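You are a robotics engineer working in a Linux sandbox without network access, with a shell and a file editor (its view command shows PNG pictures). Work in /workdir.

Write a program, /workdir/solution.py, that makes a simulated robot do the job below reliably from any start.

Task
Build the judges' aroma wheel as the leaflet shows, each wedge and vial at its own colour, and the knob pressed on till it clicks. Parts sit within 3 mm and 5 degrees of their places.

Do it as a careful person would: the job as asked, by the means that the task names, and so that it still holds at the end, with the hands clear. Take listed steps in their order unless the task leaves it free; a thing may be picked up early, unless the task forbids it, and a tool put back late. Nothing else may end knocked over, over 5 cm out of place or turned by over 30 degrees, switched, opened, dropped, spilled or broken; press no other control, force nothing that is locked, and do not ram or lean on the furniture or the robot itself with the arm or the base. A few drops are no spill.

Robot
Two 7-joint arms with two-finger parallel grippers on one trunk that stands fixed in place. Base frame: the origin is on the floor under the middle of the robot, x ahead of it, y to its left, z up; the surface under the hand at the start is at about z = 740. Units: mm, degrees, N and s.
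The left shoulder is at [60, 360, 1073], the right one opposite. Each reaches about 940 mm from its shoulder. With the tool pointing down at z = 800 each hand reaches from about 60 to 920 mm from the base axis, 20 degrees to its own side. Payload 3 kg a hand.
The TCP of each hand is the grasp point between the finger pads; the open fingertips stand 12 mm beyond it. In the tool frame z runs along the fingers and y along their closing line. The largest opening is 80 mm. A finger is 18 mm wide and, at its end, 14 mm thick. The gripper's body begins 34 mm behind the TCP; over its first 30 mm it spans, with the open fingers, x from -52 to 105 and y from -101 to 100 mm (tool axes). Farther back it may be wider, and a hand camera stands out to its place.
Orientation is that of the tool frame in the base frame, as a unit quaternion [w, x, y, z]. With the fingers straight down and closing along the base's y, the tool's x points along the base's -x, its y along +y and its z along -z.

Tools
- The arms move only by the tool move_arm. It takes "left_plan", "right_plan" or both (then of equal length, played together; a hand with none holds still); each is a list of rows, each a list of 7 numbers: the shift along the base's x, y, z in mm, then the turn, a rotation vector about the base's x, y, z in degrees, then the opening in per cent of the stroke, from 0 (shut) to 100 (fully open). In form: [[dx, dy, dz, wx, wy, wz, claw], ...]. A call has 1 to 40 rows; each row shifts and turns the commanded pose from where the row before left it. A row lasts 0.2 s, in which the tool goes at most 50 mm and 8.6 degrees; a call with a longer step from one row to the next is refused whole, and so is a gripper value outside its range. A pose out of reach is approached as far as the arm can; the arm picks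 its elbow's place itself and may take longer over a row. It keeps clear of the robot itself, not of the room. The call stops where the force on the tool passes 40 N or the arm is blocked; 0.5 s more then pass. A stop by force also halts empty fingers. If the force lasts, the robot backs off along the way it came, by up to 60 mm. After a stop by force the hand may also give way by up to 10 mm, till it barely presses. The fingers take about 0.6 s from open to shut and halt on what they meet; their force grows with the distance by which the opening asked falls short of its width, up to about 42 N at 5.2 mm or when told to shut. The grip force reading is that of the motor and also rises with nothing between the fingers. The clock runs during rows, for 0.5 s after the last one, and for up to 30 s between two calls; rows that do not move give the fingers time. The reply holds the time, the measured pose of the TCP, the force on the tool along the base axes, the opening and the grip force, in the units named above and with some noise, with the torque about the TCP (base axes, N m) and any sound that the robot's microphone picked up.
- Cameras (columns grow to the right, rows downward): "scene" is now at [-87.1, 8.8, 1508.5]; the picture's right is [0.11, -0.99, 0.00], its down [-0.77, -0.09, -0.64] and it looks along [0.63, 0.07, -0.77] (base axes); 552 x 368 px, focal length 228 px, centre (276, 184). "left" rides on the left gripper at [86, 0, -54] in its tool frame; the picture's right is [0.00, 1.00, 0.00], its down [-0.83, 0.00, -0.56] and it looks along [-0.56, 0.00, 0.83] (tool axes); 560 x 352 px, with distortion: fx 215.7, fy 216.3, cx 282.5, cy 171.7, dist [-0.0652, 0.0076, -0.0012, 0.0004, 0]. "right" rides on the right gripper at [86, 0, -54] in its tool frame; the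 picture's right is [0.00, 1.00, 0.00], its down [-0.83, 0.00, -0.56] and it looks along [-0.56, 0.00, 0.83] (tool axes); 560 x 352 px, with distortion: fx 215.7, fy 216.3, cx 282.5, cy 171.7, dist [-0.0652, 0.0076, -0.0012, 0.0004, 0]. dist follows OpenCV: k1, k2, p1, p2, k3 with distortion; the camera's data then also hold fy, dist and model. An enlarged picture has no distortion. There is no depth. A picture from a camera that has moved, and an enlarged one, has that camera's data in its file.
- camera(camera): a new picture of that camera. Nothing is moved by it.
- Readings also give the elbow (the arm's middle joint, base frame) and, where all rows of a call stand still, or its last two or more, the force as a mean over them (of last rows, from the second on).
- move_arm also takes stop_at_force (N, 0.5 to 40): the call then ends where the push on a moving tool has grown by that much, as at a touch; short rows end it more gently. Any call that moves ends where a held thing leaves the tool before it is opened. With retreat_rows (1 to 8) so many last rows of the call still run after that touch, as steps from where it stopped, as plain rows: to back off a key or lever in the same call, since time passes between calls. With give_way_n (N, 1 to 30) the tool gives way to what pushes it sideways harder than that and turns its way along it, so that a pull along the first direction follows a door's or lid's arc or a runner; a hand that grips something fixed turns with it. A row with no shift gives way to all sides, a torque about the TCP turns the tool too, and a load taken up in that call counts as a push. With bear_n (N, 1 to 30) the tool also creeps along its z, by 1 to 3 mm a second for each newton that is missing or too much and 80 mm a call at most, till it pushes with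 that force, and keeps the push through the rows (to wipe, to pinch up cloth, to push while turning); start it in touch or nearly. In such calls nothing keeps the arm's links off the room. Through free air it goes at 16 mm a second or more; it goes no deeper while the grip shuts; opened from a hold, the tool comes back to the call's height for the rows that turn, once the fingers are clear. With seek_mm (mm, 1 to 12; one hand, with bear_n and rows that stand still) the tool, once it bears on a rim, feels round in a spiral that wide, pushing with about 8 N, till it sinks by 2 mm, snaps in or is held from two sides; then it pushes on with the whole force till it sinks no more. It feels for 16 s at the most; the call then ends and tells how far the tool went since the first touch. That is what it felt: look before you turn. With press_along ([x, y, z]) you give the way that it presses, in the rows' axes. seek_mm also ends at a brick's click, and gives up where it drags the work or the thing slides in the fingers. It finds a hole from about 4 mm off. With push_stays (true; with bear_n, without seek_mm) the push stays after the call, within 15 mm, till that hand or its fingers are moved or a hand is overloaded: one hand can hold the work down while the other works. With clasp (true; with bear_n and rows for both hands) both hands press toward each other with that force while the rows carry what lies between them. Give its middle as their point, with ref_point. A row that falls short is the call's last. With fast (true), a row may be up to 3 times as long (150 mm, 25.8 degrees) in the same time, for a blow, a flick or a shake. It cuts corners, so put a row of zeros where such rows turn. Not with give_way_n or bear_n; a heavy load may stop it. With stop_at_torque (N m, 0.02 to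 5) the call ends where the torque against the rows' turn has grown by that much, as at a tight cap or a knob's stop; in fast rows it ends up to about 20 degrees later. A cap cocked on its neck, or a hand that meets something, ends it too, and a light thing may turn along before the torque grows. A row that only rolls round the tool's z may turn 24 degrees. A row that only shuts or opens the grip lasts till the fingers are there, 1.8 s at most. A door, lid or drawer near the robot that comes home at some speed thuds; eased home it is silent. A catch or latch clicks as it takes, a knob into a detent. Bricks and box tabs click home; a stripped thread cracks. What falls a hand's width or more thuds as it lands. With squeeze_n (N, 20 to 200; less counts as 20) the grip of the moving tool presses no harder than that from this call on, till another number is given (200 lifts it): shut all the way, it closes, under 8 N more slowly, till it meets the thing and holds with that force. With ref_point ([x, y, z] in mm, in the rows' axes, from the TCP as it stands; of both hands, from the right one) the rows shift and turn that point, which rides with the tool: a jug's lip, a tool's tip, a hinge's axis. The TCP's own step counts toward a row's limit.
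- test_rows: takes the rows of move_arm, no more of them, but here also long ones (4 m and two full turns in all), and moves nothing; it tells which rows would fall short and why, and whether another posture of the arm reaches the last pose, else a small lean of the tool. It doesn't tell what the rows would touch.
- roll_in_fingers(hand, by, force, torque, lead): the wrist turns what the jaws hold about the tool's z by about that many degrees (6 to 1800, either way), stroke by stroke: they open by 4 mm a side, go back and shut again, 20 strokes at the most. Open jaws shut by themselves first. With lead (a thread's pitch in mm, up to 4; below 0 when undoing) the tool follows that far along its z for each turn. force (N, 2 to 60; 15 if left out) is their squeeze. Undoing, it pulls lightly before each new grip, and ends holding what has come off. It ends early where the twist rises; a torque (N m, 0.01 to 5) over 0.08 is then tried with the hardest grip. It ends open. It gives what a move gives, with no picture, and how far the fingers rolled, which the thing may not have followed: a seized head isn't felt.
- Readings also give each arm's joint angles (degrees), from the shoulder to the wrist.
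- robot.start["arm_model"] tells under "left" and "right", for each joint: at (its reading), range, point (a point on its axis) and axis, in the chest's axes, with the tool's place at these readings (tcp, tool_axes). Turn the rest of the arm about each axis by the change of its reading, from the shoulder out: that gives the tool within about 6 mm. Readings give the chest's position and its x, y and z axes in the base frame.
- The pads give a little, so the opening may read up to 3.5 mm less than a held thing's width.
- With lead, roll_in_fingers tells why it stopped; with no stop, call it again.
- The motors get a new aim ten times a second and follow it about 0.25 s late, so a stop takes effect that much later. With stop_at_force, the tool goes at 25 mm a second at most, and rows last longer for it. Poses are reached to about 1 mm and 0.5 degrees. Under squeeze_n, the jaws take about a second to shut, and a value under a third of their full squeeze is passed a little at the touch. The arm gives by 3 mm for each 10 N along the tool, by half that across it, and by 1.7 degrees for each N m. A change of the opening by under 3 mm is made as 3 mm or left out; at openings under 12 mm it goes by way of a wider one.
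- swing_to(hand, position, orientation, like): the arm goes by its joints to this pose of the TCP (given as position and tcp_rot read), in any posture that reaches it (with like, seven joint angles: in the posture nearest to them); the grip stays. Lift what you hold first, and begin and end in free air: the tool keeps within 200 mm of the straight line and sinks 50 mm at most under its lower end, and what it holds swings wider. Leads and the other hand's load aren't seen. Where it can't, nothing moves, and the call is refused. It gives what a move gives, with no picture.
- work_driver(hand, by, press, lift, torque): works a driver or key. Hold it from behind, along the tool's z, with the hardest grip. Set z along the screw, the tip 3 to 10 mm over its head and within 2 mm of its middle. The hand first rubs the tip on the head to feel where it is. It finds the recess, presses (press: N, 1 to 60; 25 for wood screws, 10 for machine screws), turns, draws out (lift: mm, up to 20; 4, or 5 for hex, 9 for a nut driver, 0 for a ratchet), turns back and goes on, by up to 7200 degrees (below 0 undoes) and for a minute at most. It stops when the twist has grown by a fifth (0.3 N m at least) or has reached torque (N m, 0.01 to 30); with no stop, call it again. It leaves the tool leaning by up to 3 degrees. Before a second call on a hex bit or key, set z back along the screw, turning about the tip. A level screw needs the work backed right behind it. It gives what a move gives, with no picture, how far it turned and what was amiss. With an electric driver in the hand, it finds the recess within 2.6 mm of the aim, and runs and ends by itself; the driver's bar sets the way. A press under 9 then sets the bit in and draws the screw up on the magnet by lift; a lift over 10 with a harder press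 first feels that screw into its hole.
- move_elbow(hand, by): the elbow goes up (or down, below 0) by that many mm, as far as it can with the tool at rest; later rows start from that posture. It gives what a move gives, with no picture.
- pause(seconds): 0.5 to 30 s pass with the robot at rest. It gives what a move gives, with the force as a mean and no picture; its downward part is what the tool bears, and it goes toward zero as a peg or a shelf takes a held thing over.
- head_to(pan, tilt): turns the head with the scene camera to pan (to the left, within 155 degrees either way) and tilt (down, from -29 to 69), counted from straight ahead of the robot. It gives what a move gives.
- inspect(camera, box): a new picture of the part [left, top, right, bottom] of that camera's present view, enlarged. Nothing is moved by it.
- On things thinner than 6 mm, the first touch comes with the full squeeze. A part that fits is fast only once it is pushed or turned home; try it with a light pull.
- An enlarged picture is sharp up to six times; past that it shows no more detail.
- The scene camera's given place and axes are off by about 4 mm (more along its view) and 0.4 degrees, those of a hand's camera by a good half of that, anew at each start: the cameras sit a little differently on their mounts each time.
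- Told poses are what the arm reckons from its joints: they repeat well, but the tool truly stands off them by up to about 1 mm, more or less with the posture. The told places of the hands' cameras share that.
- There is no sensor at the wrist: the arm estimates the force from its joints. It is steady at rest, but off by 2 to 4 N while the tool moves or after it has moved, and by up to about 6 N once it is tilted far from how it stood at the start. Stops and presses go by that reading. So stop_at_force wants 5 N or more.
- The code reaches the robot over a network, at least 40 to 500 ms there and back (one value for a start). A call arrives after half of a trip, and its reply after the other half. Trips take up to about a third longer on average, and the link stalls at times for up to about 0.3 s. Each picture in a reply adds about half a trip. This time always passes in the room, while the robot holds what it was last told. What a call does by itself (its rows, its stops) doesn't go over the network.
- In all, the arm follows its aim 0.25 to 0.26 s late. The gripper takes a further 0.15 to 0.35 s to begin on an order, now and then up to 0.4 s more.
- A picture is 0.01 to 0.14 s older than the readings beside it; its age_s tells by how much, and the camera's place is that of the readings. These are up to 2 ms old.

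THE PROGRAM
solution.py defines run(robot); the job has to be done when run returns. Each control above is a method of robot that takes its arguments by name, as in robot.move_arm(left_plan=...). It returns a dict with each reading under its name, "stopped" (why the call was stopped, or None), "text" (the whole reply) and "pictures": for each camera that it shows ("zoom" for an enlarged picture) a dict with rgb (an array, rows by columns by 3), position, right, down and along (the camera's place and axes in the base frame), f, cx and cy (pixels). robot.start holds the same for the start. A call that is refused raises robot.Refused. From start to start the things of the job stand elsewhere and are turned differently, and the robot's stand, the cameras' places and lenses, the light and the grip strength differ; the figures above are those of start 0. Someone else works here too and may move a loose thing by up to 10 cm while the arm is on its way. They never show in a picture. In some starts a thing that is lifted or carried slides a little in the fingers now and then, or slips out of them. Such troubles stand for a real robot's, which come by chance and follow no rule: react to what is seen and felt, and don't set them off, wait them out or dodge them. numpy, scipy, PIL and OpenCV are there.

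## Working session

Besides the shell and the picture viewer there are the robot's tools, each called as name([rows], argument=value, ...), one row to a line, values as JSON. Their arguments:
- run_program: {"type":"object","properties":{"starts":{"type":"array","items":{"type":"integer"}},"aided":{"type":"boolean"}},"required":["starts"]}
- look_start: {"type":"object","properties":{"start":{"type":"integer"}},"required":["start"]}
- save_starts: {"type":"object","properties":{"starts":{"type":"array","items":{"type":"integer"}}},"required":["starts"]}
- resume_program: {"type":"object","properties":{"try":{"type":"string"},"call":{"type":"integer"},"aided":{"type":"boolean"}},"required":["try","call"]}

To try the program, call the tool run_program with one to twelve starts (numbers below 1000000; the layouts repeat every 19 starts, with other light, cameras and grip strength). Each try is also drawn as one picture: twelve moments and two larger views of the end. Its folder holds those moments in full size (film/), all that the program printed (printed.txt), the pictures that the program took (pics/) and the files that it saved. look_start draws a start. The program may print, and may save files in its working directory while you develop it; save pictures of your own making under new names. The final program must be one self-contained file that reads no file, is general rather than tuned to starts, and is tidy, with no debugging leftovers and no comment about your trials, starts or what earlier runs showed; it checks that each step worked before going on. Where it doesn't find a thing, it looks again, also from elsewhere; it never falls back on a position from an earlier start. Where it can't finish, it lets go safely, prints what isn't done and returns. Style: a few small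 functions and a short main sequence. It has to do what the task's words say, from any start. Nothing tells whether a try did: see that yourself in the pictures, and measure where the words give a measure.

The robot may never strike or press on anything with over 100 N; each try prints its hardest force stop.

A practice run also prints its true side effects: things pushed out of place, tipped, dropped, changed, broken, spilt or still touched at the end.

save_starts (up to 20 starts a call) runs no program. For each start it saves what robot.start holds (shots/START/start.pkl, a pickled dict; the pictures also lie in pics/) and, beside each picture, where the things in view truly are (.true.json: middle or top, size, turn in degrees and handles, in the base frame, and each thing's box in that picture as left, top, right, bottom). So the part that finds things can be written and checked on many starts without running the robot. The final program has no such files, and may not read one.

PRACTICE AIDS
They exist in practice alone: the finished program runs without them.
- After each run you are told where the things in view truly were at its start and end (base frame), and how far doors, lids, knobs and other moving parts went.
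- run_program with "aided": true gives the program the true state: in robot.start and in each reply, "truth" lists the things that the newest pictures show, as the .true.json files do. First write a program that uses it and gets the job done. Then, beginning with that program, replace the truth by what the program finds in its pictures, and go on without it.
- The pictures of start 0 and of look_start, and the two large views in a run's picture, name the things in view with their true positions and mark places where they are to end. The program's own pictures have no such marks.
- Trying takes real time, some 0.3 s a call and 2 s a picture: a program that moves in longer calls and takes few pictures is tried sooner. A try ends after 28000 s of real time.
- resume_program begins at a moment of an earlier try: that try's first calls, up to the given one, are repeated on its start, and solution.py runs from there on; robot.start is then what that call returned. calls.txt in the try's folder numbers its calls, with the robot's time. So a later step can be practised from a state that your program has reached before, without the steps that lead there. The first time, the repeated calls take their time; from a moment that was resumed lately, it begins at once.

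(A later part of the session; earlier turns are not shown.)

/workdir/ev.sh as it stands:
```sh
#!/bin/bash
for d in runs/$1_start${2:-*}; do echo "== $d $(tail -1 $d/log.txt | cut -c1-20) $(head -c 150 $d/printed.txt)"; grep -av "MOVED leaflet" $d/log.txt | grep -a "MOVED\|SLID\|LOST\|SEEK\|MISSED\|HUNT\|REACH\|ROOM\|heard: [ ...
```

```bash
cd /workdir && cat src/c_find.py src/d_arm.py
```

```text
# ---------------------------------------------------------------- finding things

UPRIGHT = np.eye(4)
RESTS = {    # the ways a thing can rest on the table, the turns to try for each, and how likely it is
    "wedge": [(UPRIGHT, range(0, 360, 12), 1)],
    "hub": [(UPRIGHT, [0], 1)],
    "knob": [(frame((0, 0, 13.4), pitch=88.3), range(0, 360, 15), 1), (UPRIGHT, [0], 1)],
    "vial": [(UPRIGHT, [0], 1), (frame((0, 0, 10.8), pitch=89.7), range(0, 360, 15), 0.7)],
    "rack": [(UPRIGHT, range(0, 180, 5), 1)],
}
ON_TABLE = (20, 20, 0.5, 0.1, 0.1, 15)    # how far a fit may shift and turn a resting thing
PILED, LEANS = (10, 10, 2, 8, 8, 15), (0, 18, -18, 36, -36)
FAINT, FAIR, GOOD, SURE = 0.08, 0.21, 0.35, 0.5    # scores of a match


def placed(world, *without):
    return [(shape_of(name), T) for name, T in world.items() if name not in without]


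def in_rack(name, T, world):
    if kind(name) != "vial" or T[2, 2] < 0.9 or "rack" not in world:
        return False
    return (abs(carry(np.linalg.inv(world["rack"]), T[:3, 3])[:2]) < (120, 18)).all()


def can_rest(name, T, world):
    """Whether the thing would neither stand where another one is nor float."""
    others = placed(world, name, "rack" if in_rack(name, T, world) else name)
    bulk, points = carry(T, shape_of(name).bulk), carry(T, shape_of(name).points)
    buried = max(np.isfinite(shape.entry(where, bulk, bulk * 0 + [0, 0, 1], inset=1)).mean() for shape, where in others)
    gap = min(shape.entry(where, points, points * 0 - [0, 0, 1], inset=-6).min() for shape, where in others)
    return buried < 0.2 and (gap < 8 or abs(points[:, 2].min() - TABLE) < 7)


def match(view, name, T, others, reach, spread=ON_TABLE):
    """Fit the thing near the given pose. Returns the score and the pose."""
    T = slide(view, name, T, reach, others)[1]
    T, found = refine(view, shape_of(name), T, spread, others, reach=2.5)
    return found * slide(view, name, T, 0, others)[0] * min(in_sight(view, shape_of(name), T, others) / 0.55, 1) ** 2, T


def guesses(view, name, world, attitudes, level):
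    """Rough poses for the thing at each patch of its colour, resting at this level in one of the attitudes."""
    shape, others = shape_of(name), placed(world, name)
    spots = blobs(view, name, level + carry(attitudes[0], shape.middle)[2], others, level > TABLE)
    for spot in [at for at in spots if view.eye[2] - at[2] > 0.48 * np.linalg.norm(view.eye - at)][:4]:
        poses = [moved(T, spot - carry(T, shape.middle)) for T in attitudes]
        trials = sorted((slide(view, name, T, 0.45 * shape.radius, count=60) for T in poses), key=lambda t: -t[0])
        yield from (slide(view, name, T, 0.45 * shape.radius, others) for _, T in trials[:4])


def search(view, name, world):
    """The best pose for the thing on the table or in the rack, and its score."""
    best = 0.0, None
    for rest, turns, odds in RESTS[kind(name)]:
        for _, T in guesses(view, name, world, [frame(yaw=turn) @ rest for turn in turns], TABLE):
            score, T = match(view, name, raised(T, 5 * in_rack(name, T, world)), placed(world, name), 8)
            if odds * score > best[0] and can_rest(name, T, world):
                best = odds * score, T
            if best[0] > SURE:
                return best
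    return best


def search_piled(view, name, world):
    """Likely poses for a part that has fallen onto other things, best first."""
    others, trials = placed(world, name), []
    for rest, turns, _ in RESTS[kind(name)]:
        leans = [(p, r) for p in LEANS for r in (LEANS if rest is UPRIGHT else [0]) if np.hypot(p, r) < 45]
        if rest is UPRIGHT and kind(name) in ("vial", "knob"):    # tall things can't stand aslant
            leans = [(0, 0)]
        attitudes = [frame((0, 0, 0), turn, *lean) @ rest for turn in turns for lean in leans]
        trials += [trial for level in (12, 23, 34, 44) for trial in guesses(view, name, world, attitudes, TABLE + level)]
    fits = [match(view, name, T, others, 6, PILED) for _, T in sorted(trials, key=lambda t: -t[0])[:30]]
    return [T for score, T in sorted(fits, key=lambda f: -f[0])[:15] if score > FAINT]


def find_base(view):
    """The base is where the five colours lie round a centre, inside and on the rim."""
    tints = [cv2.GaussianBlur(view.tint(c), (0, 0), 1) for c in COLOURS]
    centres = block(np.arange(300, 950, 5), np.arange(-500, 500, 5), (TABLE,))
    best = -1.0, None
    for turn in range(0, 360, 6):
        marks = [carry(frame(yaw=turn + 72 * k), [[64, 0, FLOOR], [102, 37, 20], [102, -37, 20]]) for k in range(5)]
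        score = np.prod([view.read(t, centres[:, None] + m) @ [0.6, 0.2, 0.2] for t, m in zip(tints, marks)], axis=0)
        if score.max() > best[0]:
            best = score.max(), frame(centres[score.argmax()], turn)
    return best[1]


def find_leaflet(view, base):
    """The leaflet leans behind the base and faces the robot."""
    trials = [slide(view, "leaflet", frame(base[:3, 3] + [x, y, 0], turn), 60)
              for x in (170, 290) for y in (-120, 0, 120) for turn in range(-18, 19, 4)]
    fits = [match(view, "leaflet", T, (), 15) for _, T in sorted(trials, key=lambda t: -t[0])[:4]]
    return max(fits, key=lambda f: f[0])[1]


# ---------------------------------------------------------------- the arms

DOWN = frame(pitch=180)
HOME_JOINTS = [-35, -33, 0, 153, 0, 45, -35]
WIDE, NEAR, FINGERS = [0, 0, 560, 352], [80, 50, 480, 300], [150, 200, 410, 350]    # parts of a hand's picture


def apart(A, B):
    """Distance and angle between two poses."""
    return np.linalg.norm((A - B)[:3, 3]), np.degrees(Rotation.from_matrix(A[:3, :3] @ B[:3, :3].T).magnitude())


class Arm:
    def __init__(self, robot, side):
        self.robot, self.side, self.sign = robot, side, 1 if side == "left" else -1
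        self.shoulder = np.array([60, 360 * self.sign, 1073])
        self.home = frame((400, 600 * self.sign, 1080), pitch=-20) @ DOWN
        self.lens, self.camera = robot.start["pictures"][side], None
        self.asked = self.width = 80    # the opening asked for, and the width of the part to be held
        self.read(robot.start)

    def read(self, reply):
        w, *xyz = reply[self.side + "_tcp_rot"]
        self.pose = frame(reply[self.side + "_position"])
        self.pose[:3, :3] = Rotation.from_quat([*xyz, w]).as_matrix()
        self.opening, self.joints = reply[self.side + "_opening"], reply[self.side + "_joint angles"]
        return reply

    def strain(self, poses):
        """How awkward each pose is for the arm; inf where it is out of reach."""
        x, y, z = np.einsum("...i,...ij->j...", self.shoulder - poses[..., :3, 3], poses[..., :3, :3])
        across, along = np.hypot(x, y) - 88, z + 207
        span = np.hypot(across, along)
        roll = abs(wrap(np.degrees(np.arctan2(y, x)) + 45 * self.sign))
        bend = 78 + np.degrees(np.arctan2(along, across) - np.arccos(np.clip((47520 + span ** 2) / (786 * span), -1, 1)))
        lean = np.degrees(np.arccos(np.clip(-poses[..., 2, 2], -1, 1)))
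        cost = (lean / 25) ** 2 + (roll / 125) ** 4 + np.maximum(span - 660, 280 - span).clip(0) / 15
        return np.where((span > 240) & (span < 708) & (roll < 150) & (bend > 4) & (lean < 56), cost, np.inf)

    def between(self, start, goal, step):
        """Poses from start to goal, turning the way that the wrist allows."""
        ends = np.array([[*T[:3, 3], *Rotation.from_matrix((T @ DOWN)[:3, :3]).as_euler("ZYX", degrees=True)]
                         for T in (start, goal)])
        middle = heading((ends[:, :3] - self.shoulder).T) - 45 * self.sign
        ends[:, 3] = middle + wrap(ends[:, 3] - middle)
        way = ends[1] - ends[0]
        n = int(max(np.linalg.norm(way[:3]) / step, 1.05 * np.linalg.norm(way[3:]) / 8.2)) + 1
        return [frame(p[:3], *p[3:]) @ DOWN for p in np.linspace(*ends, n + 1)]

    def rows(self, poses):
        poses = np.array(poses)
        turns = Rotation.from_matrix(poses[1:, :3, :3] @ poses[:-1, :3, :3].transpose(0, 2, 1)).as_rotvec(degrees=True)
        return np.c_[np.diff(poses[:, :3, 3], axis=0), turns, np.full(len(turns), self.asked / 0.8)].tolist()

    def path(self, goals, step):
        return [T for a, b in zip([self.pose, *goals], goals) for T in self.between(a, b, step)]

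    def can(self, *goals):
        poses = [self.pose]
        for goal in goals:
            poses += self.between(poses[-1], goal, 2000)[::-6][::-1]
        try:
            text = self.robot.test_rows(**{self.side + "_plan": self.rows(poses)})["text"]
            if "short" in text: note(len(poses), text[:300], self.joints, *[twist_of(T @ DOWN) for T in goals[1::3]])  #D
            return "short" not in text
        except self.robot.Refused:
            return False

    def move(self, *goals, step=45, **options):
        """Go through the goals. Returns whether the arm got there without a stop."""
        rows = self.rows(self.path(goals, step) + [goals[-1]])
        for k in range(0, len(rows), 40):
            reply = self.read(self.robot.move_arm(**{self.side + "_plan": rows[k:k + 40]}, **options))
            note("  move", self.side, len(rows), options, self.pose[:3, 3], reply)  #D
            if reply["stopped"]:
                return False
        return True

    def stay(self, rows, **options):
        reply = self.read(self.robot.move_arm(**{self.side + "_plan": self.rows([self.pose] * (rows + 1))}, **options))
        note("  stay", self.side, self.asked, options, self.pose[:3, 3], self.opening, reply)  #D
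        return reply

    def raise_elbow(self):
        """The elbow drifts aside on long ways; bring it back up."""
        if abs(self.joints[2]) < 22:
            return
        with contextlib.suppress(self.robot.Refused):
            if apart(self.pose, self.home)[0] > 20:
                self.read(self.robot.move_elbow(hand=self.side, by=300))
            else:
                *xyz, w = Rotation.from_matrix(self.home[:3, :3]).as_quat().tolist()
                self.read(self.robot.swing_to(hand=self.side, position=self.home[:3, 3].tolist(), orientation=[w, *xyz],
                                              like=HOME_JOINTS))
        note("  elbow", self.side, self.pose[:3, 3], self.joints)  #D

    def grip(self, opening):
        self.asked = opening
        self.stay(2)

    def holds(self):
        return abs(self.opening - self.width + 1) < 4

    def look(self, box):
        picture = self.robot.inspect(camera=self.side, box=box)["pictures"]["zoom"]
        return View(picture, self.pose @ self.camera, [(hand_shape(round(self.opening), False), self.pose)])

    def close_up(self, points):
        """An enlarged picture of the place of these points."""
        x, y, z = carry(np.linalg.inv(self.pose @ self.camera), points).T
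        bend = np.polyval([*self.lens["dist"][1::-1], 1], (x ** 2 + y ** 2) / z ** 2)
        uv = (self.lens["f"] * bend * [x, y] / z).T + [self.lens["cx"], self.lens["cy"]]
        size = np.array(WIDE[2:])
        half = size * np.clip(0.85 * (np.ptp(uv, axis=0) / size).max(), 0.1, 0.5)
        middle = ((uv.min(0) + uv.max(0)) / 2).clip(half, size - half)
        return self.look(np.r_[middle - half, middle + half].round().astype(int).tolist())

    def calibrate(self):
        """Measure how the camera sits on the hand by the open finger pads; unseen, its told place counts."""
        if self.opening < 79: self.grip(80)  #D
        view = View(self.robot.inspect(camera=self.side, box=FINGERS)["pictures"]["zoom"])
        fits = [refine(view, OPEN_PADS, raised(self.pose, z), (2, 2, 2.5, 0.3, 0.3, 0.3), reach=3, pivot=view.pose)
                for z in (0, -4, 4)]
        seen, found = max(fits, key=lambda f: f[1])
        self.camera = np.linalg.inv(seen if found > 0.7 else self.pose) @ view.pose
        note("camera", self.side, self.camera[:3, 3], found)  #D
```

```bash
cd /workdir && cat src/e_plan.py src/z_debug.py build.py
```

```text
# ---------------------------------------------------------------- planning

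GRIPS = {    # height of the grip on the part, its width there, and how deep the part goes into its seat
    "wedge": (26, 34, 7), "hub": (21, 28, 35), "knob": (50, 30, 15), "vial": (55, 22, 20)}
SPINS, TIPS = np.arange(0, 360, 10), np.arange(-130, 131, 10)
GRASPS = np.array([[frame(yaw=spin, pitch=tip) @ DOWN for tip in TIPS] for spin in SPINS])
ENDWISE = np.array([[frame(yaw=spin, roll=roll) @ frame((aside, 0, 0)) for roll in (90, -90) for aside in (0, -4, 4)]
                    for spin in SPINS])
SLACK, HOVER = 14, 85    # how much wider than a part the fingers open; height of a look before a grasp
CELL, CORNER = 2.0, np.array([-200, -1100])


def relief(world, margin):
    """A height map of the table and its things, all grown by the margin."""
    heights = np.full((800, 1100), TABLE + 1.5, np.float32)
    for name, T in world.items():
        grown = max(margin, 25) if name == "leaflet" else margin
        extent = (carry(T, shape_of(name).points)[:, :2] - CORNER) / CELL
        low, high = (np.clip(e, 0, heights.shape).astype(int) for e in (extent.min(0) - grown, extent.max(0) + grown))
        cells = np.mgrid[low[0]:high[0], low[1]:high[1]].reshape(2, -1)
        starts = np.c_[(cells.T + 0.5) * CELL + CORNER, np.full(cells.shape[1], 1200)]
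        top = 1200 - shape_of(name).entry(T, starts, starts * 0 + [0, 0, -1], inset=-grown)
        heights[tuple(cells)] = np.maximum(heights[tuple(cells)], top)
    return heights


def headroom(heights, points, poses):
    """For each pose, how far the points stay above the height map."""
    x, y, z = (poses[:, :3, :3] @ points.T + poses[:, :3, 3:]).transpose(1, 0, 2)
    i, j = (((v - c) / CELL).astype(int).clip(0, n - 1) for v, c, n in zip((x, y), CORNER, heights.shape))
    return (z - heights[i, j]).min(1)


def grasps(name, T, endwise):
    """Tool poses that take the part across its neck or else by its ends, for each spin about its axis; its width."""
    height, width = (shape_of(name).length / 2, shape_of(name).length) if endwise else GRIPS[kind(name)][:2]
    poses = T @ frame((0, 0, height)) @ (ENDWISE if endwise else GRASPS)
    poses[..., 2, 3] = poses[..., 2, 3].clip(carry(T, shape_of(name).points)[:, 2].clip(TABLE).min() + 17.5)
    return poses, width


def grasp_costs(arms, maps, poses, width):
    """The cost of each grasp for each arm."""
    hovers = poses + raised(np.eye(4), HOVER) - np.eye(4)
    costs = np.array([np.maximum(arm.strain(poses), arm.strain(hovers)) for arm in arms])
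    costs[:, abs(poses[..., 2, 1]) > 0.15] = np.inf
    some = np.isfinite(costs).any(0)
    hand = hand_shape(width + SLACK).points
    for heights, penalty in maps:
        costs[:, some] += np.where(headroom(heights, hand, poses[some]) < 0, penalty, 0)
    return costs


def stopovers(world, heights, name, room):
    """Poses on free spots of the table in which the part can be set down to be taken anew."""
    T, base = world[name], world["base"][:3, 3]
    spots = block(base[0] + np.arange(-270, 100, 60), base[1] + np.arange(-480, 481, 60), (TABLE,))
    disc = np.vstack([arc(r, 5) for r in np.arange(0, room, 15)])
    spots = spots[headroom(heights, disc, np.array([frame(s) for s in spots])) > 0]
    spots = spots[np.argsort(np.linalg.norm(spots - (T[:3, 3] + base - [200, 0, 0]) / 2, axis=1))[:16:2]]
    rests = [frame(yaw=turn) for turn in range(0, 360, 60)] if kind(name) == "wedge" else [UPRIGHT]
    if T[2, 2] < 0.7:
        rests += [frame(yaw=turn) @ rest @ frame((0, 0, -30)) for turn in range(0, 360, 60)
                  for rest, _, _ in RESTS[kind(name)] if rest[2, 2] < 0.7]
    return [moved(rest, spot) for spot in spots for rest in rests]


Move = collections.namedtuple("Move", "arm pick width stop spin final")


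def plan(arms, world, name, seat, luck=None, graze=0, endwise=False):
    """The first move of the cheapest way to the seat (with none, to a free spot), by up to two stopovers.

    If need be, the fingers may come `graze` mm nearer than is safe to what lies under the part.
    """
    others = {other: T for other, T in world.items() if other != name}
    maps = [(relief(others, margin), penalty) for margin, penalty in ((3.5, np.inf), (10, 2), (22, 1))]
    stops = stopovers(world, maps[1][0], name, 130) if seat is None else [*stopovers(world, maps[1][0], name, 85), seat]
    if not stops:
        return None
    picks, width = grasps(name, world[name], endwise)
    here = grasp_costs(arms, [(maps[0][0] - graze, np.inf), (maps[0][0], 8), *maps[1:]], picks, width)
    here += [np.einsum("...ij,ij", picks[..., :3, :3], arm.pose[:3, :3]) / -8 for arm in arms]
    here += 0 if luck is None else luck.uniform(0, 3, here.shape) + luck.uniform(0, 4, (2, 1, 1))
    costs = np.array([grasp_costs(arms, maps, *grasps(name, T, endwise)) for T in stops])
    spins = costs.argmin(2) if kind(name) != "wedge" else None
    if spins is not None:
        costs = costs.min(2, keepdims=True)
    onward = np.zeros(len(stops))
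    if seat is not None:
        costs[-1][..., abs(TIPS) > 30] = np.inf
        links = np.array([(costs + c).min((1, 2, 3)) for c in costs]) + 4
        onward = (links + np.r_[links[-1, :-1], 0]).min(1)
        onward[-1] = 0
    total = here + costs + onward[:, None, None, None]
    if np.isinf(total.min()):
        cramped = seat is None and not endwise and abs(world[name][2, 2]) < 0.5
        return plan(arms, world, name, None, luck, graze, endwise=True) if cramped else None
    stop, a, spin, tip = np.unravel_index(total.argmin(), total.shape)
    turn = frame(yaw=0 if spins is None else SPINS[spins[stop, a, tip]] - SPINS[spin])
    note("plan", name, arms[a].side, "cost", total.min(), "tip", TIPS[tip], "ENDWISE"*endwise, "to", stops[stop][:3, 3], stops[stop][2, 2])  #D
    return Move(arms[a], picks[spin, tip], width, stops[stop], turn, stops[stop] is seat)


def route(arm, world, start, goal, load=None):
    """Up, across and down from start to goal, clear of the things with the hand and its load."""
    points = hand_shape(80).points if load is None else np.vstack([hand_shape(40).points, load])
    poses = np.array(arm.between(start, goal, 10))
    lack = -headroom(np.maximum(relief(world, 12), TABLE + 72), points, poses)
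    level = (poses[:, 2, 3] + lack)[lack > 0].max(initial=0)
    return [raised(T, level - T[2, 3]) for T in (start, goal) if T[2, 3] < level]


import time as _time, pickle as _pickle
np.set_printoptions(precision=1, suppress=True, linewidth=250)
_T = {"t0": _time.time(), "sim": 0.0, "truth": {}, "n": 0, "pics": 0}
def true_pose(t):
    n=t['name']; c=np.array(t['centre'],float); y=t['yaw']
    if 'wedge' in n: return n, frame(c,y-90)@frame([7.1,0,-14.5])
    if 'rack' in n: return 'rack',frame([c[0],c[1],740],y)
    if 'vial' in n: return n.replace(' aroma',''),frame(c,y,-t['tilt'])@frame([0,0,-31])
    if 'hub' in n: return 'hub',frame(c,y,-t['tilt'])@frame([0,0,-10])
    if 'knob' in n: return 'knob',frame(c,y,-t['tilt'])@frame([0,0,-30])
    if 'base' in n: return 'base',frame([c[0],c[1],740],y-90)
    if 'leaflet' not in n: return n+str(int(c[1])),frame(c)
    return 'leaflet',frame([c[0],c[1],740],y+90)@frame([-96,0,0])
def twist_of(T): return np.r_[T[:3,3],Rotation.from_matrix(T[:3,:3]).as_rotvec(degrees=True)]
def err(name,T):
    if T is None: return 'none'
    s=f"at {T[:3,3].round(1)} up{T[2,2]:.2f} h{heading(T[:,0] if abs(T[2,2])>.7 else T[:,2]):.0f}"
    if name in _T['truth']:
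        t=_T['truth'][name]; U=true_pose(t)[1]; m=[-7.1,0,14.5] if 'wedge' in name else [0,0,{'vial':31,'hub':10,'knob':30}.get(kind(name),0)]
        s+=f" ERR {(carry(T,m)-carry(U,m)).round(1)} tilt{t['tilt']}"+(f" yaw{wrap(heading(T[:,0])-heading(U[:,0])):.1f}" if kind(name) in ('wedge','base') else '')
    return s
def note(*a):
    out=[]
    for x in a:
        if isinstance(x,dict) and 'text' in x:
            s=a[1]; out.append(f"F{x[s+'_force']} o{x[s+'_opening']} J{[round(j) for j in x[s+'_joint angles']]} "+' '.join(l[:400] for l in x['text'].split('\n') if not l.startswith(('left_','right_','left joints','right joints','chest','head','time'))))
        elif isinstance(x,(float,np.floating)): out.append(f"{x:.2f}")
        else: out.append(str(x))
    out=[o.replace('the force on the tool changed by as much as was asked; the commanded pose now lies on the row\'s line, as far along as the','FORCE') for o in out]
    print(f"[{_T['n']} {_T['sim']:.0f}s {_time.time()-_T['t0']:.0f}r]",*out,flush=True,file=_T.get('log'))
class _Proxy:
    def __init__(s,r): s._r=r
    def __getattr__(s,k):
        f=getattr(s._r,k)
        if k in('start','Refused'): return f
        def g(**kw):
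            if _T['n']-_T.get('mark',0)>LIMIT: _T['mark']=1e9; raise Stuck('DEV LIMIT')
            _T['n']+=1; r=f(**kw); _T['sim']=r.get('time_s',_T['sim'])
            if r.get('pictures'):
                _T['pics']+=1
                for t in r.get('truth') or []:
                    n=true_pose(t)[0]; o=_T['truth'].get(n)
                    if o and n!=_T.get('held') and (np.linalg.norm(np.subtract(o['centre'],t['centre']))>4 or abs(o['tilt']-t['tilt'])>8): note('MOVED',n,o['centre'],o['tilt'],'->',t['centre'],t['tilt'])
                    _T['truth'][n]=t
            return r
        return g
_run=run
def run(robot):
    _T['log']=open('log.txt','w'); _T['t0']=_time.time(); _run(_Proxy(robot)); note('end')
def snap(tag,bench,view,*args):
    d=dict(tag=tag,n=_T['n'],world=dict(bench.world),seated=list(bench.seated),astray=set(bench.astray),png=cv2.imencode('.png',view.rgb.astype(np.uint8))[1],f=view.f,c=view.centre,pose=view.pose,args=args,truth=dict(_T['truth']),
           hand=[(round(a.opening),a.pose) for a in bench.arms if view.blind and a.pose is view.blind[0][1]])
    with open('snaps.pkl','ab') as f: _pickle.dump(d,f)
PRESEAT=0
def preseat(bench):
    for name in STEPS[:PRESEAT]:
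        bench.world[name]=bench.seat(name); bench.seated.append(name)
LIMIT=90
def progress(name): _T['mark']=_T['n']; note('DONE',name)
def holding(name): _T['held']=name

SAB=0; SABLOW=.15; SABHIGH=1; SABK=('wedge','hub','knob','vial')
_travel=Bench.travel
def _sabotage(s,arm,goal,load=None):
    if 'rng' not in _T: _T['rng']=np.random.default_rng(int(abs(sum(s.robot.start['left_position'])*10+sum(s.robot.start['right_position'])*7))); _T['sab']=set()
    if load is not None and _T.get('held') not in _T['sab'] and _T['rng'].random()<(SAB if kind(_T['held']) in SABK else 0):
        _T['sab'].add(_T['held']); s.park(*(o for o in s.arms if o is not arm))
        P=arm.path([*route(arm,s.world,arm.pose,goal,load),goal],10); k=int(len(P)*_T['rng'].uniform(SABLOW,SABHIGH))
        rows=arm.rows(P[:k+1][::-4][::-1]); rows=arm.rows(arm.path([*[T for T in route(arm,s.world,arm.pose,goal,load)[:1] if P[k][2,3]>=T[2,3]-1],P[k]],45))
        arm.read(s.robot.move_arm(**{arm.side+'_plan':rows})); note('SABOTAGE',_T['held'],arm.pose[:3,3],(arm.pose-s.world['base'])[:3,3])
        arm.grip(arm.opening+8); arm.grip(0); _T['mark']=_T['n']; return False
    return _travel(s,arm,goal,load)
Bench.travel=_sabotage

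FLIP=0; _F=frame((0,0,62),pitch=180); _update=Bench.update
def _flipupdate(s,arm,wanted):
    if kind(wanted)=='vial' and 'rng' in _T and wanted not in _T.setdefault('asked',set()) and wanted in s.world:
        _T['asked'].add(wanted)
        if 'flip' not in _T and s.world[wanted][2,3]<742 and wanted==[n for n in STEPS if n not in s.seated][0] and _T['rng'].random()<FLIP: _T['flip']=wanted; _T['sab'].add(wanted); note('SABOTAGE FLIP',wanted)
    if _T.get('flip')==wanted and _T.get('flipped') and wanted in s.world: s.world[wanted]=s.world[wanted]@_F
    _update(s,arm,wanted)
    if _T.get('flip')==wanted and wanted in s.world:
        if _T['truth'][wanted]['tilt']>170: _T['flip']=None; _T['mark']=_T['n']; note('SABOTAGE FLIPPED',wanted)
        else: s.world[wanted]=s.world[wanted]@_F; _T['flipped']=True
Bench.update=_flipupdate
import sys,glob
final='final' in sys.argv
s=''.join(open(f).read() for f in sorted(glob.glob('/workdir/src/[a-f]_*.py')))
if final: s=''.join(l for l in s.splitlines(True) if not l.rstrip().endswith('#D'))
else: s+=open('/workdir/src/z_debug.py').read()
for a in sys.argv[1:]:
    if '=' in a: s+=a+'\n'
open('/workdir/solution.py','w').write(s); compile(s,'s','exec'); print(len(s.splitlines()),'lines')
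```

```bash
cd /workdir && cat src/f_job.py
```

```text
# ---------------------------------------------------------------- the table as the robot knows it

WEDGES = [colour + " wedge" for colour in COLOURS]
VIALS = [colour + " vial" for colour in ("brown", "green", "yellow", "red", "purple")]
STEPS = [*WEDGES, "hub", "knob", *VIALS]    # in the leaflet's order
LOOKOUTS = [None, *itertools.product((460, 660), (-150, -420, 150, 420), (960,)), None]    # None: the head


class Stuck(Exception):
    """The job can't go on."""


class Bench:
    def __init__(self, robot):
        self.robot, self.arms = robot, [Arm(robot, "right"), Arm(robot, "left")]
        self.world, self.seated, self.astray = {}, [], set()
        self.luck, self.lookouts = np.random.default_rng(0), iter(LOOKOUTS)

    def seat(self, name):
        if kind(name) in ("hub", "knob"):
            return raised(self.world["base"], FLOOR + PLATE + (20 if name == "knob" else 0))
        wedge = name.replace("vial", "wedge")
        T = self.world["base"] @ frame(yaw=72 * WEDGES.index(wedge)) @ frame((SOCKET_AT + 0.4, 0, FLOOR))
        return T if name == wedge else moved(T, (self.world[wedge] - T)[:3, 3] * [0.6, 0.6, 0] + [0, 0, 9])

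    def park(self, *arms):
        for arm in arms:
            if apart(arm.pose, arm.home)[0] > 20:
                arm.move(*route(arm, self.world, arm.pose, arm.home), arm.home)
                arm.raise_elbow()

    def travel(self, arm, goal, load=None):
        self.park(*(other for other in self.arms if other is not arm))
        if not arm.move(*route(arm, self.world, arm.pose, goal, load), goal):
            return False
        arm.raise_elbow()
        return True

    def fit_base(self, view, near, reach, enough=0.55):
        """Find the base near a pose; what is seated on it goes along. Returns whether it was found."""
        riders = {name: np.linalg.inv(self.world["base"]) @ self.world[name] for name in self.seated}
        shape, fits = base_shape([riders[name] for name in WEDGES if name in riders]), []
        for turn, far in ((0, 0), (0, reach), (-4, reach), (4, reach), (-9, reach), (9, reach)):
            T = near @ frame(yaw=turn)
            for step in (far, far / 3):
                others = placed(self.world, "base", *riders)
                others += [(shape_of(name), raised(T @ where, -1.5)) for name, where in riders.items()]
                T = slide(view, "base", T, step, others, shape=shape)[1]
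            fits.append(refine(view, shape, T, ON_TABLE, others))
        T, found = max(fits, key=lambda f: f[1] + 0.13 * (apart(f[0], near)[1] < 1.3))    # a turn needs clear evidence
        note("base", np.array([f[1] for f in fits]) * 100, found, err("base", T))  #D
        if found > enough:
            self.world.update({name: T @ where for name, where in riders.items()}, base=T)
        return found > enough

    def scene_tile(self, whole, point):
        size = np.array(whole.rgb.shape[1::-1])
        half = size * whole.f / 1400
        middle = whole.project(point)[0].clip(half, size - half)
        box = np.r_[middle - half, middle + half].round().astype(int).tolist()
        return View(self.robot.inspect(camera="scene", box=box)["pictures"]["zoom"])

    def survey(self):
        """With both arms aside, find everything in the head camera's pictures."""
        self.park(*self.arms)
        before = dict(self.world)
        for pan, tilt in ((0, 50), (-15, 45), (15, 55)):
            self.robot.head_to(pan=pan, tilt=tilt)
            whole = View(self.robot.camera(camera="scene")["pictures"]["scene"])
            base = find_base(whole)
            views = [self.scene_tile(whole, base[:3, 3] + by) for by in ([120, 0, 60], [-100, -340, 0], [-100, 300, 0])]
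            if self.fit_base(views[0], base, 9, enough=0.4):
                break
        else:
            raise Stuck("the base is not to be seen")
        if before and apart(before["base"], self.world["base"])[0] < 25:    # the hands' cameras knew it better
            for view in views:
                view.eye += (before["base"] - self.world["base"])[:3, 3]
            self.world = before
        self.world = {name: self.world[name] for name in ("base", *self.seated)}
        self.world["leaflet"] = find_leaflet(views[0], self.world["base"])
        [snap("find", self, view) for view in views[1:]]  #D
        for name in sorted((*WEDGES, "rack", *VIALS, "hub", "knob"), key=self.astray.__contains__):
            if name not in self.world:
                score, T = max((search(view, name, self.world) for view in views[1:]), key=lambda f: f[0])
                note("find", name, score, err(name, T))  #D
                if score > FAIR:
                    self.world[name] = T

    def overlook(self, name, x, y, z=900):
        """Look for the thing from above this spot with a hand's camera. Returns whether the hand got there."""
        arm = self.arms[int(y > 0)]
        there = self.travel(arm, frame((x - 40, y, z)) @ DOWN)
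        self.update(arm, name)
        return there

    def hunt(self, name):
        """Look for a lost thing with the head camera and from above."""
        note("HUNT", name)  #D
        self.astray.add(name)
        for spot in self.lookouts:
            self.survey() if spot is None else self.overlook(name, *spot)
            if name in self.world:
                return
        raise Stuck(f"the {name} is not to be found")

    def hiding(self, name):
        """What may hide parts of a thing: the others, and the base up to its rim."""
        return [*placed(self.world, name), (SHAPES["base"], raised(self.world["base"], 7.5))]

    def follow(self, view, name, enough):
        """Fits of the thing where it was and, unless those score enough, anywhere in the picture; best first."""
        fits = [match(view, name, self.world[name], self.hiding(name), reach) for reach in (3, 20) if name in self.world]
        if all(score < enough for score, _ in fits):
            fits.append(search(view, name, self.world))
        return sorted(fits, key=lambda f: -f[0])

    def examine(self, arm, view, name, poses, spread):
        """Try the poses, also end over end, in enlarged pictures. Returns the best score and pose."""
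        shape, close_ups, fits = shape_of(name), [], [(0.0, None)]
        flips = [UPRIGHT, frame((0, 0, shape.length), pitch=180)] if kind(name) in ("vial", "knob") else [UPRIGHT]
        for T in poses:
            points = carry(T, shape.points)
            if view.shows(points).mean() < 0.6:
                continue
            close_up = next((c for c in close_ups if c.shows(points[view.shows(points, 15)]).all()), None)
            if close_up is None:
                close_ups.append(close_up := arm.close_up(points[view.shows(points)]))
                close_up.white = view.white
                snap("zoom", self, close_up, name, view.white)  #D
            for flip in flips:
                score, fit = match(close_up, name, T @ flip, self.hiding(name), 3, spread)
                fits.append((score * can_rest(name, fit, self.world), fit))
        [note("  exam", "table" if spread is ON_TABLE else "piled", name, f[0], err(name, f[1])) for f in sorted(fits[1:], key=lambda f: -f[0])[:2]]  #D
        return max(fits, key=lambda f: f[0])

    def update(self, arm, wanted):
        """Bring the places of the wanted part and of the things near a hand's camera up to date."""
        view = arm.look(WIDE)
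        snap("update", self, view, wanted)  #D
        if wanted in self.world and apart(self.world[wanted], self.world["base"])[0] < 150:
            self.fit_base(view, self.world["base"], 18)
        for name, T in list(self.world.items()):
            if name not in (wanted, "base", "leaflet", *self.seated) and view.scale(T[:3, 3]) > 0.6:
                if in_sight(view, shape_of(name), T, self.hiding(name)) > 0.6:
                    score, T = self.follow(view, name, FAIR)[0]
                    note("   near", name, score, err(name, T))  #D
                    self.world[name] = T if score > FAIR else self.world[name]
        fits = self.follow(view, wanted, 1)
        score, T = fits[0]
        note("update", wanted, score, err(wanted, T))  #D
        if wanted in self.astray or score < FAIR or T[2, 2] < 0.9:
            score, T = self.examine(arm, view, wanted, [T for score, T in fits if score > FAINT], ON_TABLE)
            if wanted in self.astray and score < GOOD:
                poses = [self.world[wanted]] if wanted in self.world else []
                piled = self.examine(arm, view, wanted, poses + search_piled(view, wanted, self.world), PILED)
                score, T = piled if 0.8 * piled[0] > score else (score, T)
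        self.world.pop(wanted, None)
        if score > (0.16 if wanted in self.astray else FAINT):
            self.world[wanted] = T

    def sits(self, view, name):
        """Whether the picture shows the part in its place."""
        snap("check", self, view, name)  #D
        self.fit_base(view, self.world["base"], 18)
        score, T = match(view, name, self.seat(name), self.hiding(name), 0, (3, 3, 0.3, 1, 1, 3))
        off = np.linalg.inv(self.seat(name)) @ T
        note("check", name, score, twist_of(off), err(name, T))  #D
        if score < FAINT:
            return False
        self.world[name] = T
        return np.hypot(*off[:2, 3]) < 2.7 and (kind(name) != "wedge" or abs(heading(off[:, 0])) < 4)


# ---------------------------------------------------------------- handling the parts

FIRM, SLID = (0.7, 0.4, 0.7, 0.7, 0.7, 2), (3, 0.4, 3, 1, 6, 5)    # how far a held part may be off, in the tool frame
PRESS = {"press_along": [0, 0, -1]}


def choose(bench, name, seat, luck):
    """A move for the part which the robot itself finds in reach."""
    for _ in range(8):
        move = plan(bench.arms, bench.world, name, seat, luck, graze=6 * (name in bench.astray))
        if move is None:
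            return None
        place = move.stop @ move.spin @ np.linalg.inv(bench.world[name]) @ move.pick
        bench.park(*(arm for arm in bench.arms if arm is not move.arm))
        if move.arm.can(raised(move.pick, HOVER), move.pick, raised(move.pick, 110), raised(place, HOVER), place):
            return move
        note("REACH")  #D
        luck = bench.luck


def approach(bench, name, aside, luck):
    """Bring a hand over the part until a close look agrees with the plan. Returns the move, or None."""
    seen = False
    for _ in range(6):
        if name not in bench.world:
            bench.hunt(name)
            seen = False
        move = choose(bench, name, None if aside else bench.seat(name), luck)
        if move is None:
            if seen:
                return None
            seen = bench.overlook(name, *bench.world[name][:2, 3])
            continue
        arm = move.arm
        distance, angle = apart(arm.pose, raised(move.pick, HOVER))
        arm.width, arm.asked, luck = move.width, move.width + SLACK, None
        if seen and distance < 30 and angle < 45:
            return move
        seen = bench.travel(arm, raised(move.pick, HOVER))
        bench.update(arm, name)


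def pick(bench, move, name):
    """Take the part. Returns its pose in the tool frame, or None."""
    arm = move.arm
    if bench.travel(arm, raised(move.pick, HOVER)):
        arm.move(move.pick, step=10, stop_at_force=12)
    if apart(arm.pose, move.pick)[0] < 5:
        arm.grip(0)
        if arm.holds():
            holding(name)  #D
            bench.astray.add(name)
            return np.linalg.inv(arm.pose) @ bench.world.pop(name)
    note("MISSED", name)  #D


def see_held(view, arm, name, held):
    """Where the part now sits in the fingers."""
    T, found = refine(view, shape_of(name), arm.pose @ held, FIRM, reach=1, pivot=arm.pose)
    fits = [(found + 0.07, T)]
    for down, tip in itertools.product((0, -4, -8), (0, -7, 7)):
        start = raised(arm.pose @ frame(pitch=tip) @ held, down)
        fits.append(refine(view, shape_of(name), start, SLID, reach=2.5, pivot=arm.pose)[::-1])
    score, T = max(fits, key=lambda f: f[0])
    note("held" if T is fits[0][1] else "SLID", np.array([f[0] for f in fits]) * 100, twist_of(np.linalg.inv(arm.pose) @ T @ np.linalg.inv(held)), err(name, T))  #D
    return np.linalg.inv(arm.pose) @ T


def aim(bench, view, name):
    """Measure the part's seat in a close picture. Returns whether it was seen."""
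    if not any(bench.fit_base(view, bench.world["base"], reach) for reach in (18, 45)):
        return False
    if kind(name) == "vial":
        wedge = name.replace("vial", "wedge")
        bench.world[wedge], found = refine(view, SHAPES["wedge"], bench.world[wedge], (1.5, 1.5, 0.3, 0.1, 0.1, 1.5),
                                           bench.hiding(wedge), reach=2)
        note("socket", found, err(wedge, bench.world[wedge]))  #D
    return True


def lower(arm, name, goal, into_seat):
    """Lower the part till it touches; on a seat's rim, feel for the way in. Returns whether it is down."""
    if not arm.move(raised(goal, GRIPS[kind(name)][2] + 5), step=15, stop_at_force=10):
        note("RETRY", name)  #D
        return False
    arm.move(raised(goal, -3), step=3, stop_at_force=8)
    note("gap", name, (arm.pose - goal)[:3, 3])  #D
    if into_seat and arm.holds() and 2.5 < (arm.pose - goal)[2, 3] < GRIPS[kind(name)][2] - 3:
        arm.stay(8, bear_n=14, **PRESS)
        note("PUSH gap", name, (arm.pose - goal)[:3, 3])  #D
    if into_seat and arm.holds() and (arm.pose - goal)[2, 3] > 2.5:
        arm.stay(2, bear_n=10, seek_mm=4, **PRESS)
        note("SEEK gap", name, (arm.pose - goal)[:3, 3])  #D
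    if into_seat and arm.holds() and name == "knob":
        return any("snap" in arm.stay(8, bear_n=force, **PRESS)["text"] for force in (20, 30))
    return arm.holds() and (arm.pose - goal)[2, 3] < 3


def place(bench, move, name, held):
    """Carry the held part to the move's end and set it down. Returns whether it got there."""
    arm = move.arm

    def goal():
        return (bench.seat(name) if move.final else move.stop) @ move.spin @ np.linalg.inv(held)

    for _ in range(4):
        bench.travel(arm, raised(goal(), GRIPS[kind(name)][2] + 45), carry(held, shape_of(name).points))
        if not arm.holds():
            note("LOST", name)  #D
            snap("lost", bench, arm.look(WIDE), name)  #D
            return False
        view = arm.look(NEAR)
        snap("place", bench, view, name, arm.pose, held, move.final)  #D
        held = see_held(view, arm, name, held)
        view.blind.append((shape_of(name), arm.pose @ held))
        if move.final and not aim(bench, view, name):
            bench.survey()
        elif lower(arm, name, goal(), move.final):
            bench.world[name] = arm.pose @ held
            return True
    return False


def shift(bench, name, aside=False, luck=None):
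    """Make one move with the part, toward its seat or else aside. Returns whether the part has arrived."""
    move = approach(bench, name, aside, luck)
    if move is None:
        if not aside:
            make_room(bench, name)
        return False
    arm, origin = move.arm, bench.world[name]
    held = pick(bench, move, name)
    down = False
    try:
        down = held is not None and place(bench, move, name, held)
    finally:
        if held is not None and not down and arm.holds():
            place(bench, move._replace(stop=origin, spin=UPRIGHT, final=False), name, held)
        arm.grip(move.width + SLACK)
        arm.move(raised(arm.pose, HOVER), step=25)
    x, y, _ = arm.pose[:3, 3]
    bench.lookouts = iter([None, (x, y), (x - 60, y), *LOOKOUTS])
    over_seat = held is not None and move.final and apart(arm.pose, bench.seat(name))[0] < 250
    arrived = (aside or over_seat and bench.sits(arm.look(NEAR), name)) and down
    holding(None) if move.final else 0  #D
    return arrived


def make_room(bench, name):
    """Move the cramped part to a free spot, or else a neighbour that is in the way; with none, look again."""
    note("ROOM", name)  #D
    if name in bench.world and plan(bench.arms, bench.world, name, None, graze=6) and shift(bench, name, aside=True):
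        return
    for other in STEPS[::-1]:
        if name in bench.world and other in bench.world and other not in (name, *bench.seated):
            without = {k: T for k, T in bench.world.items() if k != other}
            near = apart(bench.world[name], bench.world[other])[0] < 200
            if near and plan(bench.arms, without, name, bench.seat(name)) and shift(bench, other, aside=True):
                return
    bench.survey()


def install(bench, name):
    if not any(shift(bench, name, luck=bench.luck if attempt > 2 else None) for attempt in range(9)):
        raise Stuck(f"the {name} would not go into its place")
    bench.seated.append(name)
    progress(name)  #D


def run(robot):
    bench = Bench(robot)
    try:
        bench.park(*bench.arms)
        for arm in bench.arms:
            arm.calibrate()
        bench.survey()
        preseat(bench)  #D
        for name in STEPS:
            if name in bench.seated: continue  #D
            install(bench, name)
    except (Stuck, robot.Refused) as reason:
        print(f"Stopped: {reason}. Not done: {', '.join(name for name in STEPS if name not in bench.seated)}.")
    else:
        print("The aroma wheel is built.")
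    bench.park(*bench.arms)
```

```bash
cd /workdir && N=30 W=170 ./ev.sh 021 | cut -c1-170 | grep -av "HUNT\|REACH" | head -150
```

```text
== runs/021_start58 [376 632s 979r] end Stopped: the purple vial would not go into its place. Not done: purple vial.
[124 234s 295r] SABOTAGE knob [ 747.  -174.   881.6] [  36.7 -122.8  140.2]
[126 237s 297r] LOST knob
[180 336s 428r] PUSH gap knob [0.9 0.5 0.2]
[223 408s 530r] SABOTAGE yellow vial [ 753.7 -177.3  879.4] [  43.2 -127.1  137.6]
[225 411s 533r] LOST yellow vial
[259 470s 642r] SABOTAGE red vial [ 485.8 -127.9  868.4] [-223.8  -76.6  127. ]
[261 473s 644r] LOST red vial
[291 520s 724r] SABOTAGE FLIP purple vial
[292 520s 728r] ROOM purple vial
[301 534s 758r] ROOM purple vial
[311 547s 790r] ROOM purple vial
[320 559s 817r] ROOM purple vial
[330 575s 852r] ROOM purple vial
[340 587s 873r] ROOM purple vial
[350 601s 905r] ROOM purple vial
[360 614s 931r] ROOM purple vial
[370 627s 960r] ROOM purple vial
== runs/021_start61 [309 602s 1049r] end Stopped: the brown vial would not go into its place. Not done: brown vial, green vial, yellow vial, red vial, purple vial.
[97 188s 226r] SABOTAGE hub [ 532.6 -161.8  854.6] [-77.8 -11.2 114.1]
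[99 191s 228r] LOST hub
[173 317s 395r] SABOTAGE knob [456.8  21.7 870.6] [-152.7  171.8  130.3]
[175 320s 398r] LOST knob
[205 381s 490r] SLID [91.4 89.9 90.6 92.  90.5 90.6 91.2 17.4 20.8 15.2] [ 0.8 -0.3 -0.5  0.1 -1.6 -0.4] at [399.4  31.7 800.9] up1.00 h110 ERR [0.4 0.8 0.9] tilt1
[219 403s 516r] SLID [80.8 84.3 83.  61.8 60.4 78.5 48.9 37.9 52.  39.8] [-1.3 -0.8  0.2 -0.1  1.8  3.3] at [ 610.5 -150.6  843.9] up1.00 h-3 ERR [-0.2  1.2 -1.2] tilt1
[227 418s 541r] SABOTAGE FLIP brown vial
[228 418s 546r] ROOM brown vial
[238 439s 600r] ROOM brown vial
[247 460s 661r] ROOM brown vial
[256 481s 719r] ROOM brown vial
[266 506s 778r] ROOM brown vial
[275 527s 849r] ROOM brown vial
[284 551s 915r] ROOM brown vial
[294 572s 974r] ROOM brown vial
[303 594s 1024r] ROOM brown vial
== runs/021_start62 [274 531s 945r] end Stopped: the brown vial would not go into its place. Not done: brown vial, green vial, yellow vial, red vial, purple vial.
[97 184s 221r] SABOTAGE hub [ 489.8 -376.9  849. ] [-121.2 -227.8  109.1]
[99 187s 223r] LOST hub
[164 299s 369r] SABOTAGE knob [ 696.2 -598.9  864.2] [  85.2 -450.   124.2]
[166 302s 371r] LOST knob
[185 337s 440r] SLID [83.3 88.1 85.9 87.4 86.  86.  29.6 48.7 51.4 31.1] [-1.  -0.4  0.3 -0.6  1.8  2.5] at [ 611.1 -148.9  843.8] up1.00 h57 ERR [ 0.7  1.8 -1.2] tilt1
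[193 353s 464r] SABOTAGE FLIP brown vial
[194 353s 468r] ROOM brown vial
[203 371s 505r] ROOM brown vial
[212 391s 545r] ROOM brown vial
[222 412s 595r] ROOM brown vial
[231 434s 654r] ROOM brown vial
[240 456s 714r] ROOM brown vial
[249 478s 773r] ROOM brown vial
[258 500s 841r] ROOM brown vial
[268 524s 905r] ROOM brown vial
== runs/021_start63 [394 697s 1096r] end Stopped: the red vial would not go into its place. Not done: red vial, purple vial.
[49 93s 114r] MISSED yellow wedge
[54 98s 119r] MOVED yellow wedge [672.0, 171.0, 754.0] 0 -> [624.0, 87.0, 754.0] 0
[150 288s 370r] SABOTAGE hub [ 842.3 -391.6  840. ] [  82.  -292.2   98.8]
[152 291s 373r] LOST hub
[185 350s 461r] SABOTAGE knob [ 806.  -552.6  802.1] [  46.1 -453.5   61. ]
[187 352s 463r] LOST knob
[240 451s 642r] PUSH gap knob [ 1.   0.6 -0.5]
[252 472s 677r] SABOTAGE brown vial [ 661.7 -196.   875.3] [-98.6 -97.6 134.3]
[254 474s 679r] LOST brown vial
[314 577s 894r] SABOTAGE FLIP red vial
[315 577s 897r] ROOM red vial
[325 593s 928r] ROOM red vial
[334 607s 956r] ROOM red vial
[343 621s 980r] ROOM red vial
[352 635s 1002r] ROOM red vial
[361 650s 1023r] ROOM red vial
[370 663s 1044r] ROOM red vial
[379 677s 1063r] ROOM red vial
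[388 691s 1083r] ROOM red vial
== runs/021_start65 [282 575s 921r] end Stopped: the green vial would not go into its place. Not done: green vial, yellow vial, red vial, purple vial.
[85 172s 207r] PUSH gap brown wedge [ 0.1  0.3 -0.9]
[100 202s 242r] SLID [78.4 81.5 80.8 80.1 79.5 44.8 80.7 28.4 31.  33.8] [-1.3  0.3  2.  -0.4 -0.4 -1.2] at [611.4 -99.2 843.1] up1.00 h61 ERR [ 0.4  0.8 -1.9] tilt0
[114 230s 278r] SABOTAGE knob [ 625.  -590.3  864.6] [  14.6 -489.7  124.8]
[115 231s 280r]   stay right 36.50 {} [ 625.5 -590.6  864.9] 36.30 F[-0.4, -0.5, 1.3] o36.3 J[-23, 40, 3, 88, -6, 77, -6] heard: thud
[116 233s 281r] LOST knob
[166 335s 414r] SABOTAGE brown vial [ 453.8 -154.   874. ] [-156.7  -53.5  134.9]
[168 338s 417r] LOST brown vial
[195 389s 490r] SABOTAGE FLIP green vial
[196 389s 494r] ROOM green vial
[206 409s 537r] ROOM green vial
[215 427s 587r] ROOM green vial
[225 450s 628r] ROOM green vial
[236 478s 685r] ROOM green vial
[247 508s 744r] ROOM green vial
[256 528s 801r] ROOM green vial
[266 549s 854r] ROOM green vial
[276 569s 895r] ROOM green vial
== runs/021_start66 [295 592s 983r] end Stopped: the green vial would not go into its place. Not done: green vial, yellow vial, red vial, purple vial.
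[21 42s 67r] SLID [49.  56.  42.7 46.6 62.7 55.6 63.6 40.8 38.4 41.8] [ 0.5  0.2  2.7 -0.6  0.1 -2.6] at [550.6  49.6 802.8] up1.00 h-177 ERR [0.5 0.  0.3] tilt0 yaw-1.4
[52 105s 132r] MISSED yellow wedge
[58 111s 139r] MOVED yellow wedge [428.0, 231.0, 754.0] 0 -> [481.0, 220.0, 754.0] 0
[101 193s 239r] PUSH gap brown wedge [1.2 0.3 0.6]
[115 219s 270r] SLID [83.7 86.5 83.6 86.8 50.1 49.4 53.7 46.1 39.5 45.2] [-0.8  0.2  0.4 -0.  -0.2 -0.6] at [609.6  49.6 844.5] up1.00 h61 ERR [-0.4  0.6 -0.5] tilt0
[129 247s 306r] SABOTAGE knob [ 672.9 -198.8  831.6] [  62.5 -249.    91.5]
[131 250s 308r] LOST knob
[180 347s 455r] SABOTAGE brown vial [379.9 -95.5 865.9] [-230.8 -145.8  125.8]
[182 350s 457r] LOST brown vial
[212 404s 539r] SABOTAGE FLIP green vial
[213 404s 544r] ROOM green vial
[223 427s 598r] ROOM green vial
[232 448s 641r] ROOM green vial
[242 471s 693r] ROOM green vial
[253 500s 758r] ROOM green vial
[262 524s 814r] ROOM green vial
[271 546s 865r] ROOM green vial
[280 565s 917r] ROOM green vial
[289 585s 959r] ROOM green vial
== runs/021_start67 [232 500s 975r] end Stopped: the knob would not go into its place. Not done: knob, brown vial, green vial, yellow vial, red vial, purple vial.
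[112 228s 279r] SABOTAGE knob [ 639.3 -342.   831.3] [ -21.5 -243.    89.5]
[114 231s 281r] LOST knob
[131 252s 349r] ROOM knob
[143 284s 411r] ROOM knob
[156 314s 469r] ROOM knob
[169 344s 547r] ROOM knob
[183 378s 653r] ROOM knob
[197 413s 740r] ROOM knob
[211 448s 852r] ROOM knob
[226 482s 943r] ROOM knob
== runs/021_start68 [457 826s 1179r] end Stopped: the purple vial would not go into its place. Not done: purple vial.
[18 36s 49r] MISSED purple wedge
[23 40s 53r] MOVED purple wedge [817.0, 388.0, 754.0] 0 -> [848.0, 471.0, 754.0] 0
[33 57s 73r] SLID [56.6 55.7 63.9 49.  49.9 34.9 50.1 28.4 19.1 33. ] [-0.2  0.8  0.9 -1.  -5.6 -5.1] at [592.7 -52.8 805.8] up1.00 h-175 ERR [-1.  -0.8  0.1] tilt0 yaw1.
[36 64s 84r] PUSH gap purple wedge [ 0.5 -0.6  3.3]
[37 75s 100r] SEEK gap purple wedge [-2.4 -0.  -0.6]
[64 123s 152r]   move right 13 {} [610.6 123.3 837.5] F[2.4, 0.6, -1.7] o0.0 J[24, 52, 21, 79, -8, 53, -90] stopped in row 5 (right hand): the held thing left the tool; t
[64 123s 152r] LOST yellow wedge
[131 254s 314r] SLID [87.4 90.6 89.2 89.5 46.4 47.6 90.9 31.8 37.4 42.1] [-0.7 -0.   0.9  0.1 -0.4 -0.1] at [660.4 -48.7 842.8] up1.00 h100 ERR [ 0.4  0.3 -1.2] tilt0
[139 267s 335r] ROOM knob
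[148 288s 362r] SABOTAGE knob [477.3 -82.5 831.7] [-182.   -32.7   91.7]
[150 291s 365r] LOST knob
[186 362s 467r] SLID [87.  91.9 91.8 91.8 51.2 48.2 39.8 41.1 49.1 38.6] [-1.3  0.1 -0.4 -0.3  1.7 -0.5] at [659.6 -48.8 845. ] up1.00 h-49 ERR [ 0.5 -0.6  0. ] tilt1
[232 446s 582r]   move right 15 {} [ 676.9 -509.7  867. ] F[2.0, 0.1, -3.1] o0.0 J[-17, 30, 4, 108, -3, 42, -48] stopped in row 4 (right hand): the held thing left the to
[232 446s 582r] LOST yellow vial
[252 482s 662r]   move right 18 {} [ 623.6 -476.3  828.5] F[0.1, 2.0, -2.3] o0.0 J[-12, 27, 0, 122, 0, 32, -140] stopped in row 4 (right hand): the held thing left the to
[252 482s 662r] LOST yellow vial
[272 514s 719r] SLID [86.3 87.  82.5 87.6 84.  83.1 54.6 57.9 51.1 53.7] [-2.   0.   0.1 -0.   3.2  0.2] at [ 420.8 -169.9  811.6] up0.07 h180 ERR [-0.2 -0.6 -0.4] tilt85
[288 546s 756r] SABOTAGE yellow vial [ 364.7 -169.1  813.1] [-295.1 -119.5   73.3]
[290 548s 758r] LOST yellow vial
[312 592s 830r] SLID [58.  88.5 88.  89.1 83.6 84.8 84.1 58.2 59.5 57.5] [ 1.8 -0.2  1.3  0.3  1.2  0.2] at [ 450.3 -109.2  802.9] up1.00 h-110 ERR [ 0.2  1.2 -0.1] tilt0
[346 659s 913r] SABOTAGE red vial [ 550.6 -167.5  873.9] [-108.6 -117.8  133.6]
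[348 662s 916r] LOST red vial
[378 719s 1014r] SABOTAGE FLIP purple vial
[379 719s 1018r] ROOM purple vial
[388 732s 1041r] ROOM purple vial
== runs/021_start69 [267 530s 918r] end Stopped: the brown vial would not go into its place. Not done: brown vial, green vial, yellow vial, red vial, purple vial.
[128 252s 297r] SABOTAGE knob [435.7 -90.7 864.3] [-224.   -39.7  123.7]
[130 256s 299r] LOST knob
[152 299s 372r] SLID [91.2 96.7 95.9 95.9 96.7 95.9 95.9 24.5 14.1 15.4] [ 0.6 -0.  -1.8  0.  -1.7 -0.1] at [449.2  69.  800.2] up1.00 h110 ERR [-1.5  1.2  1.2] tilt1
```

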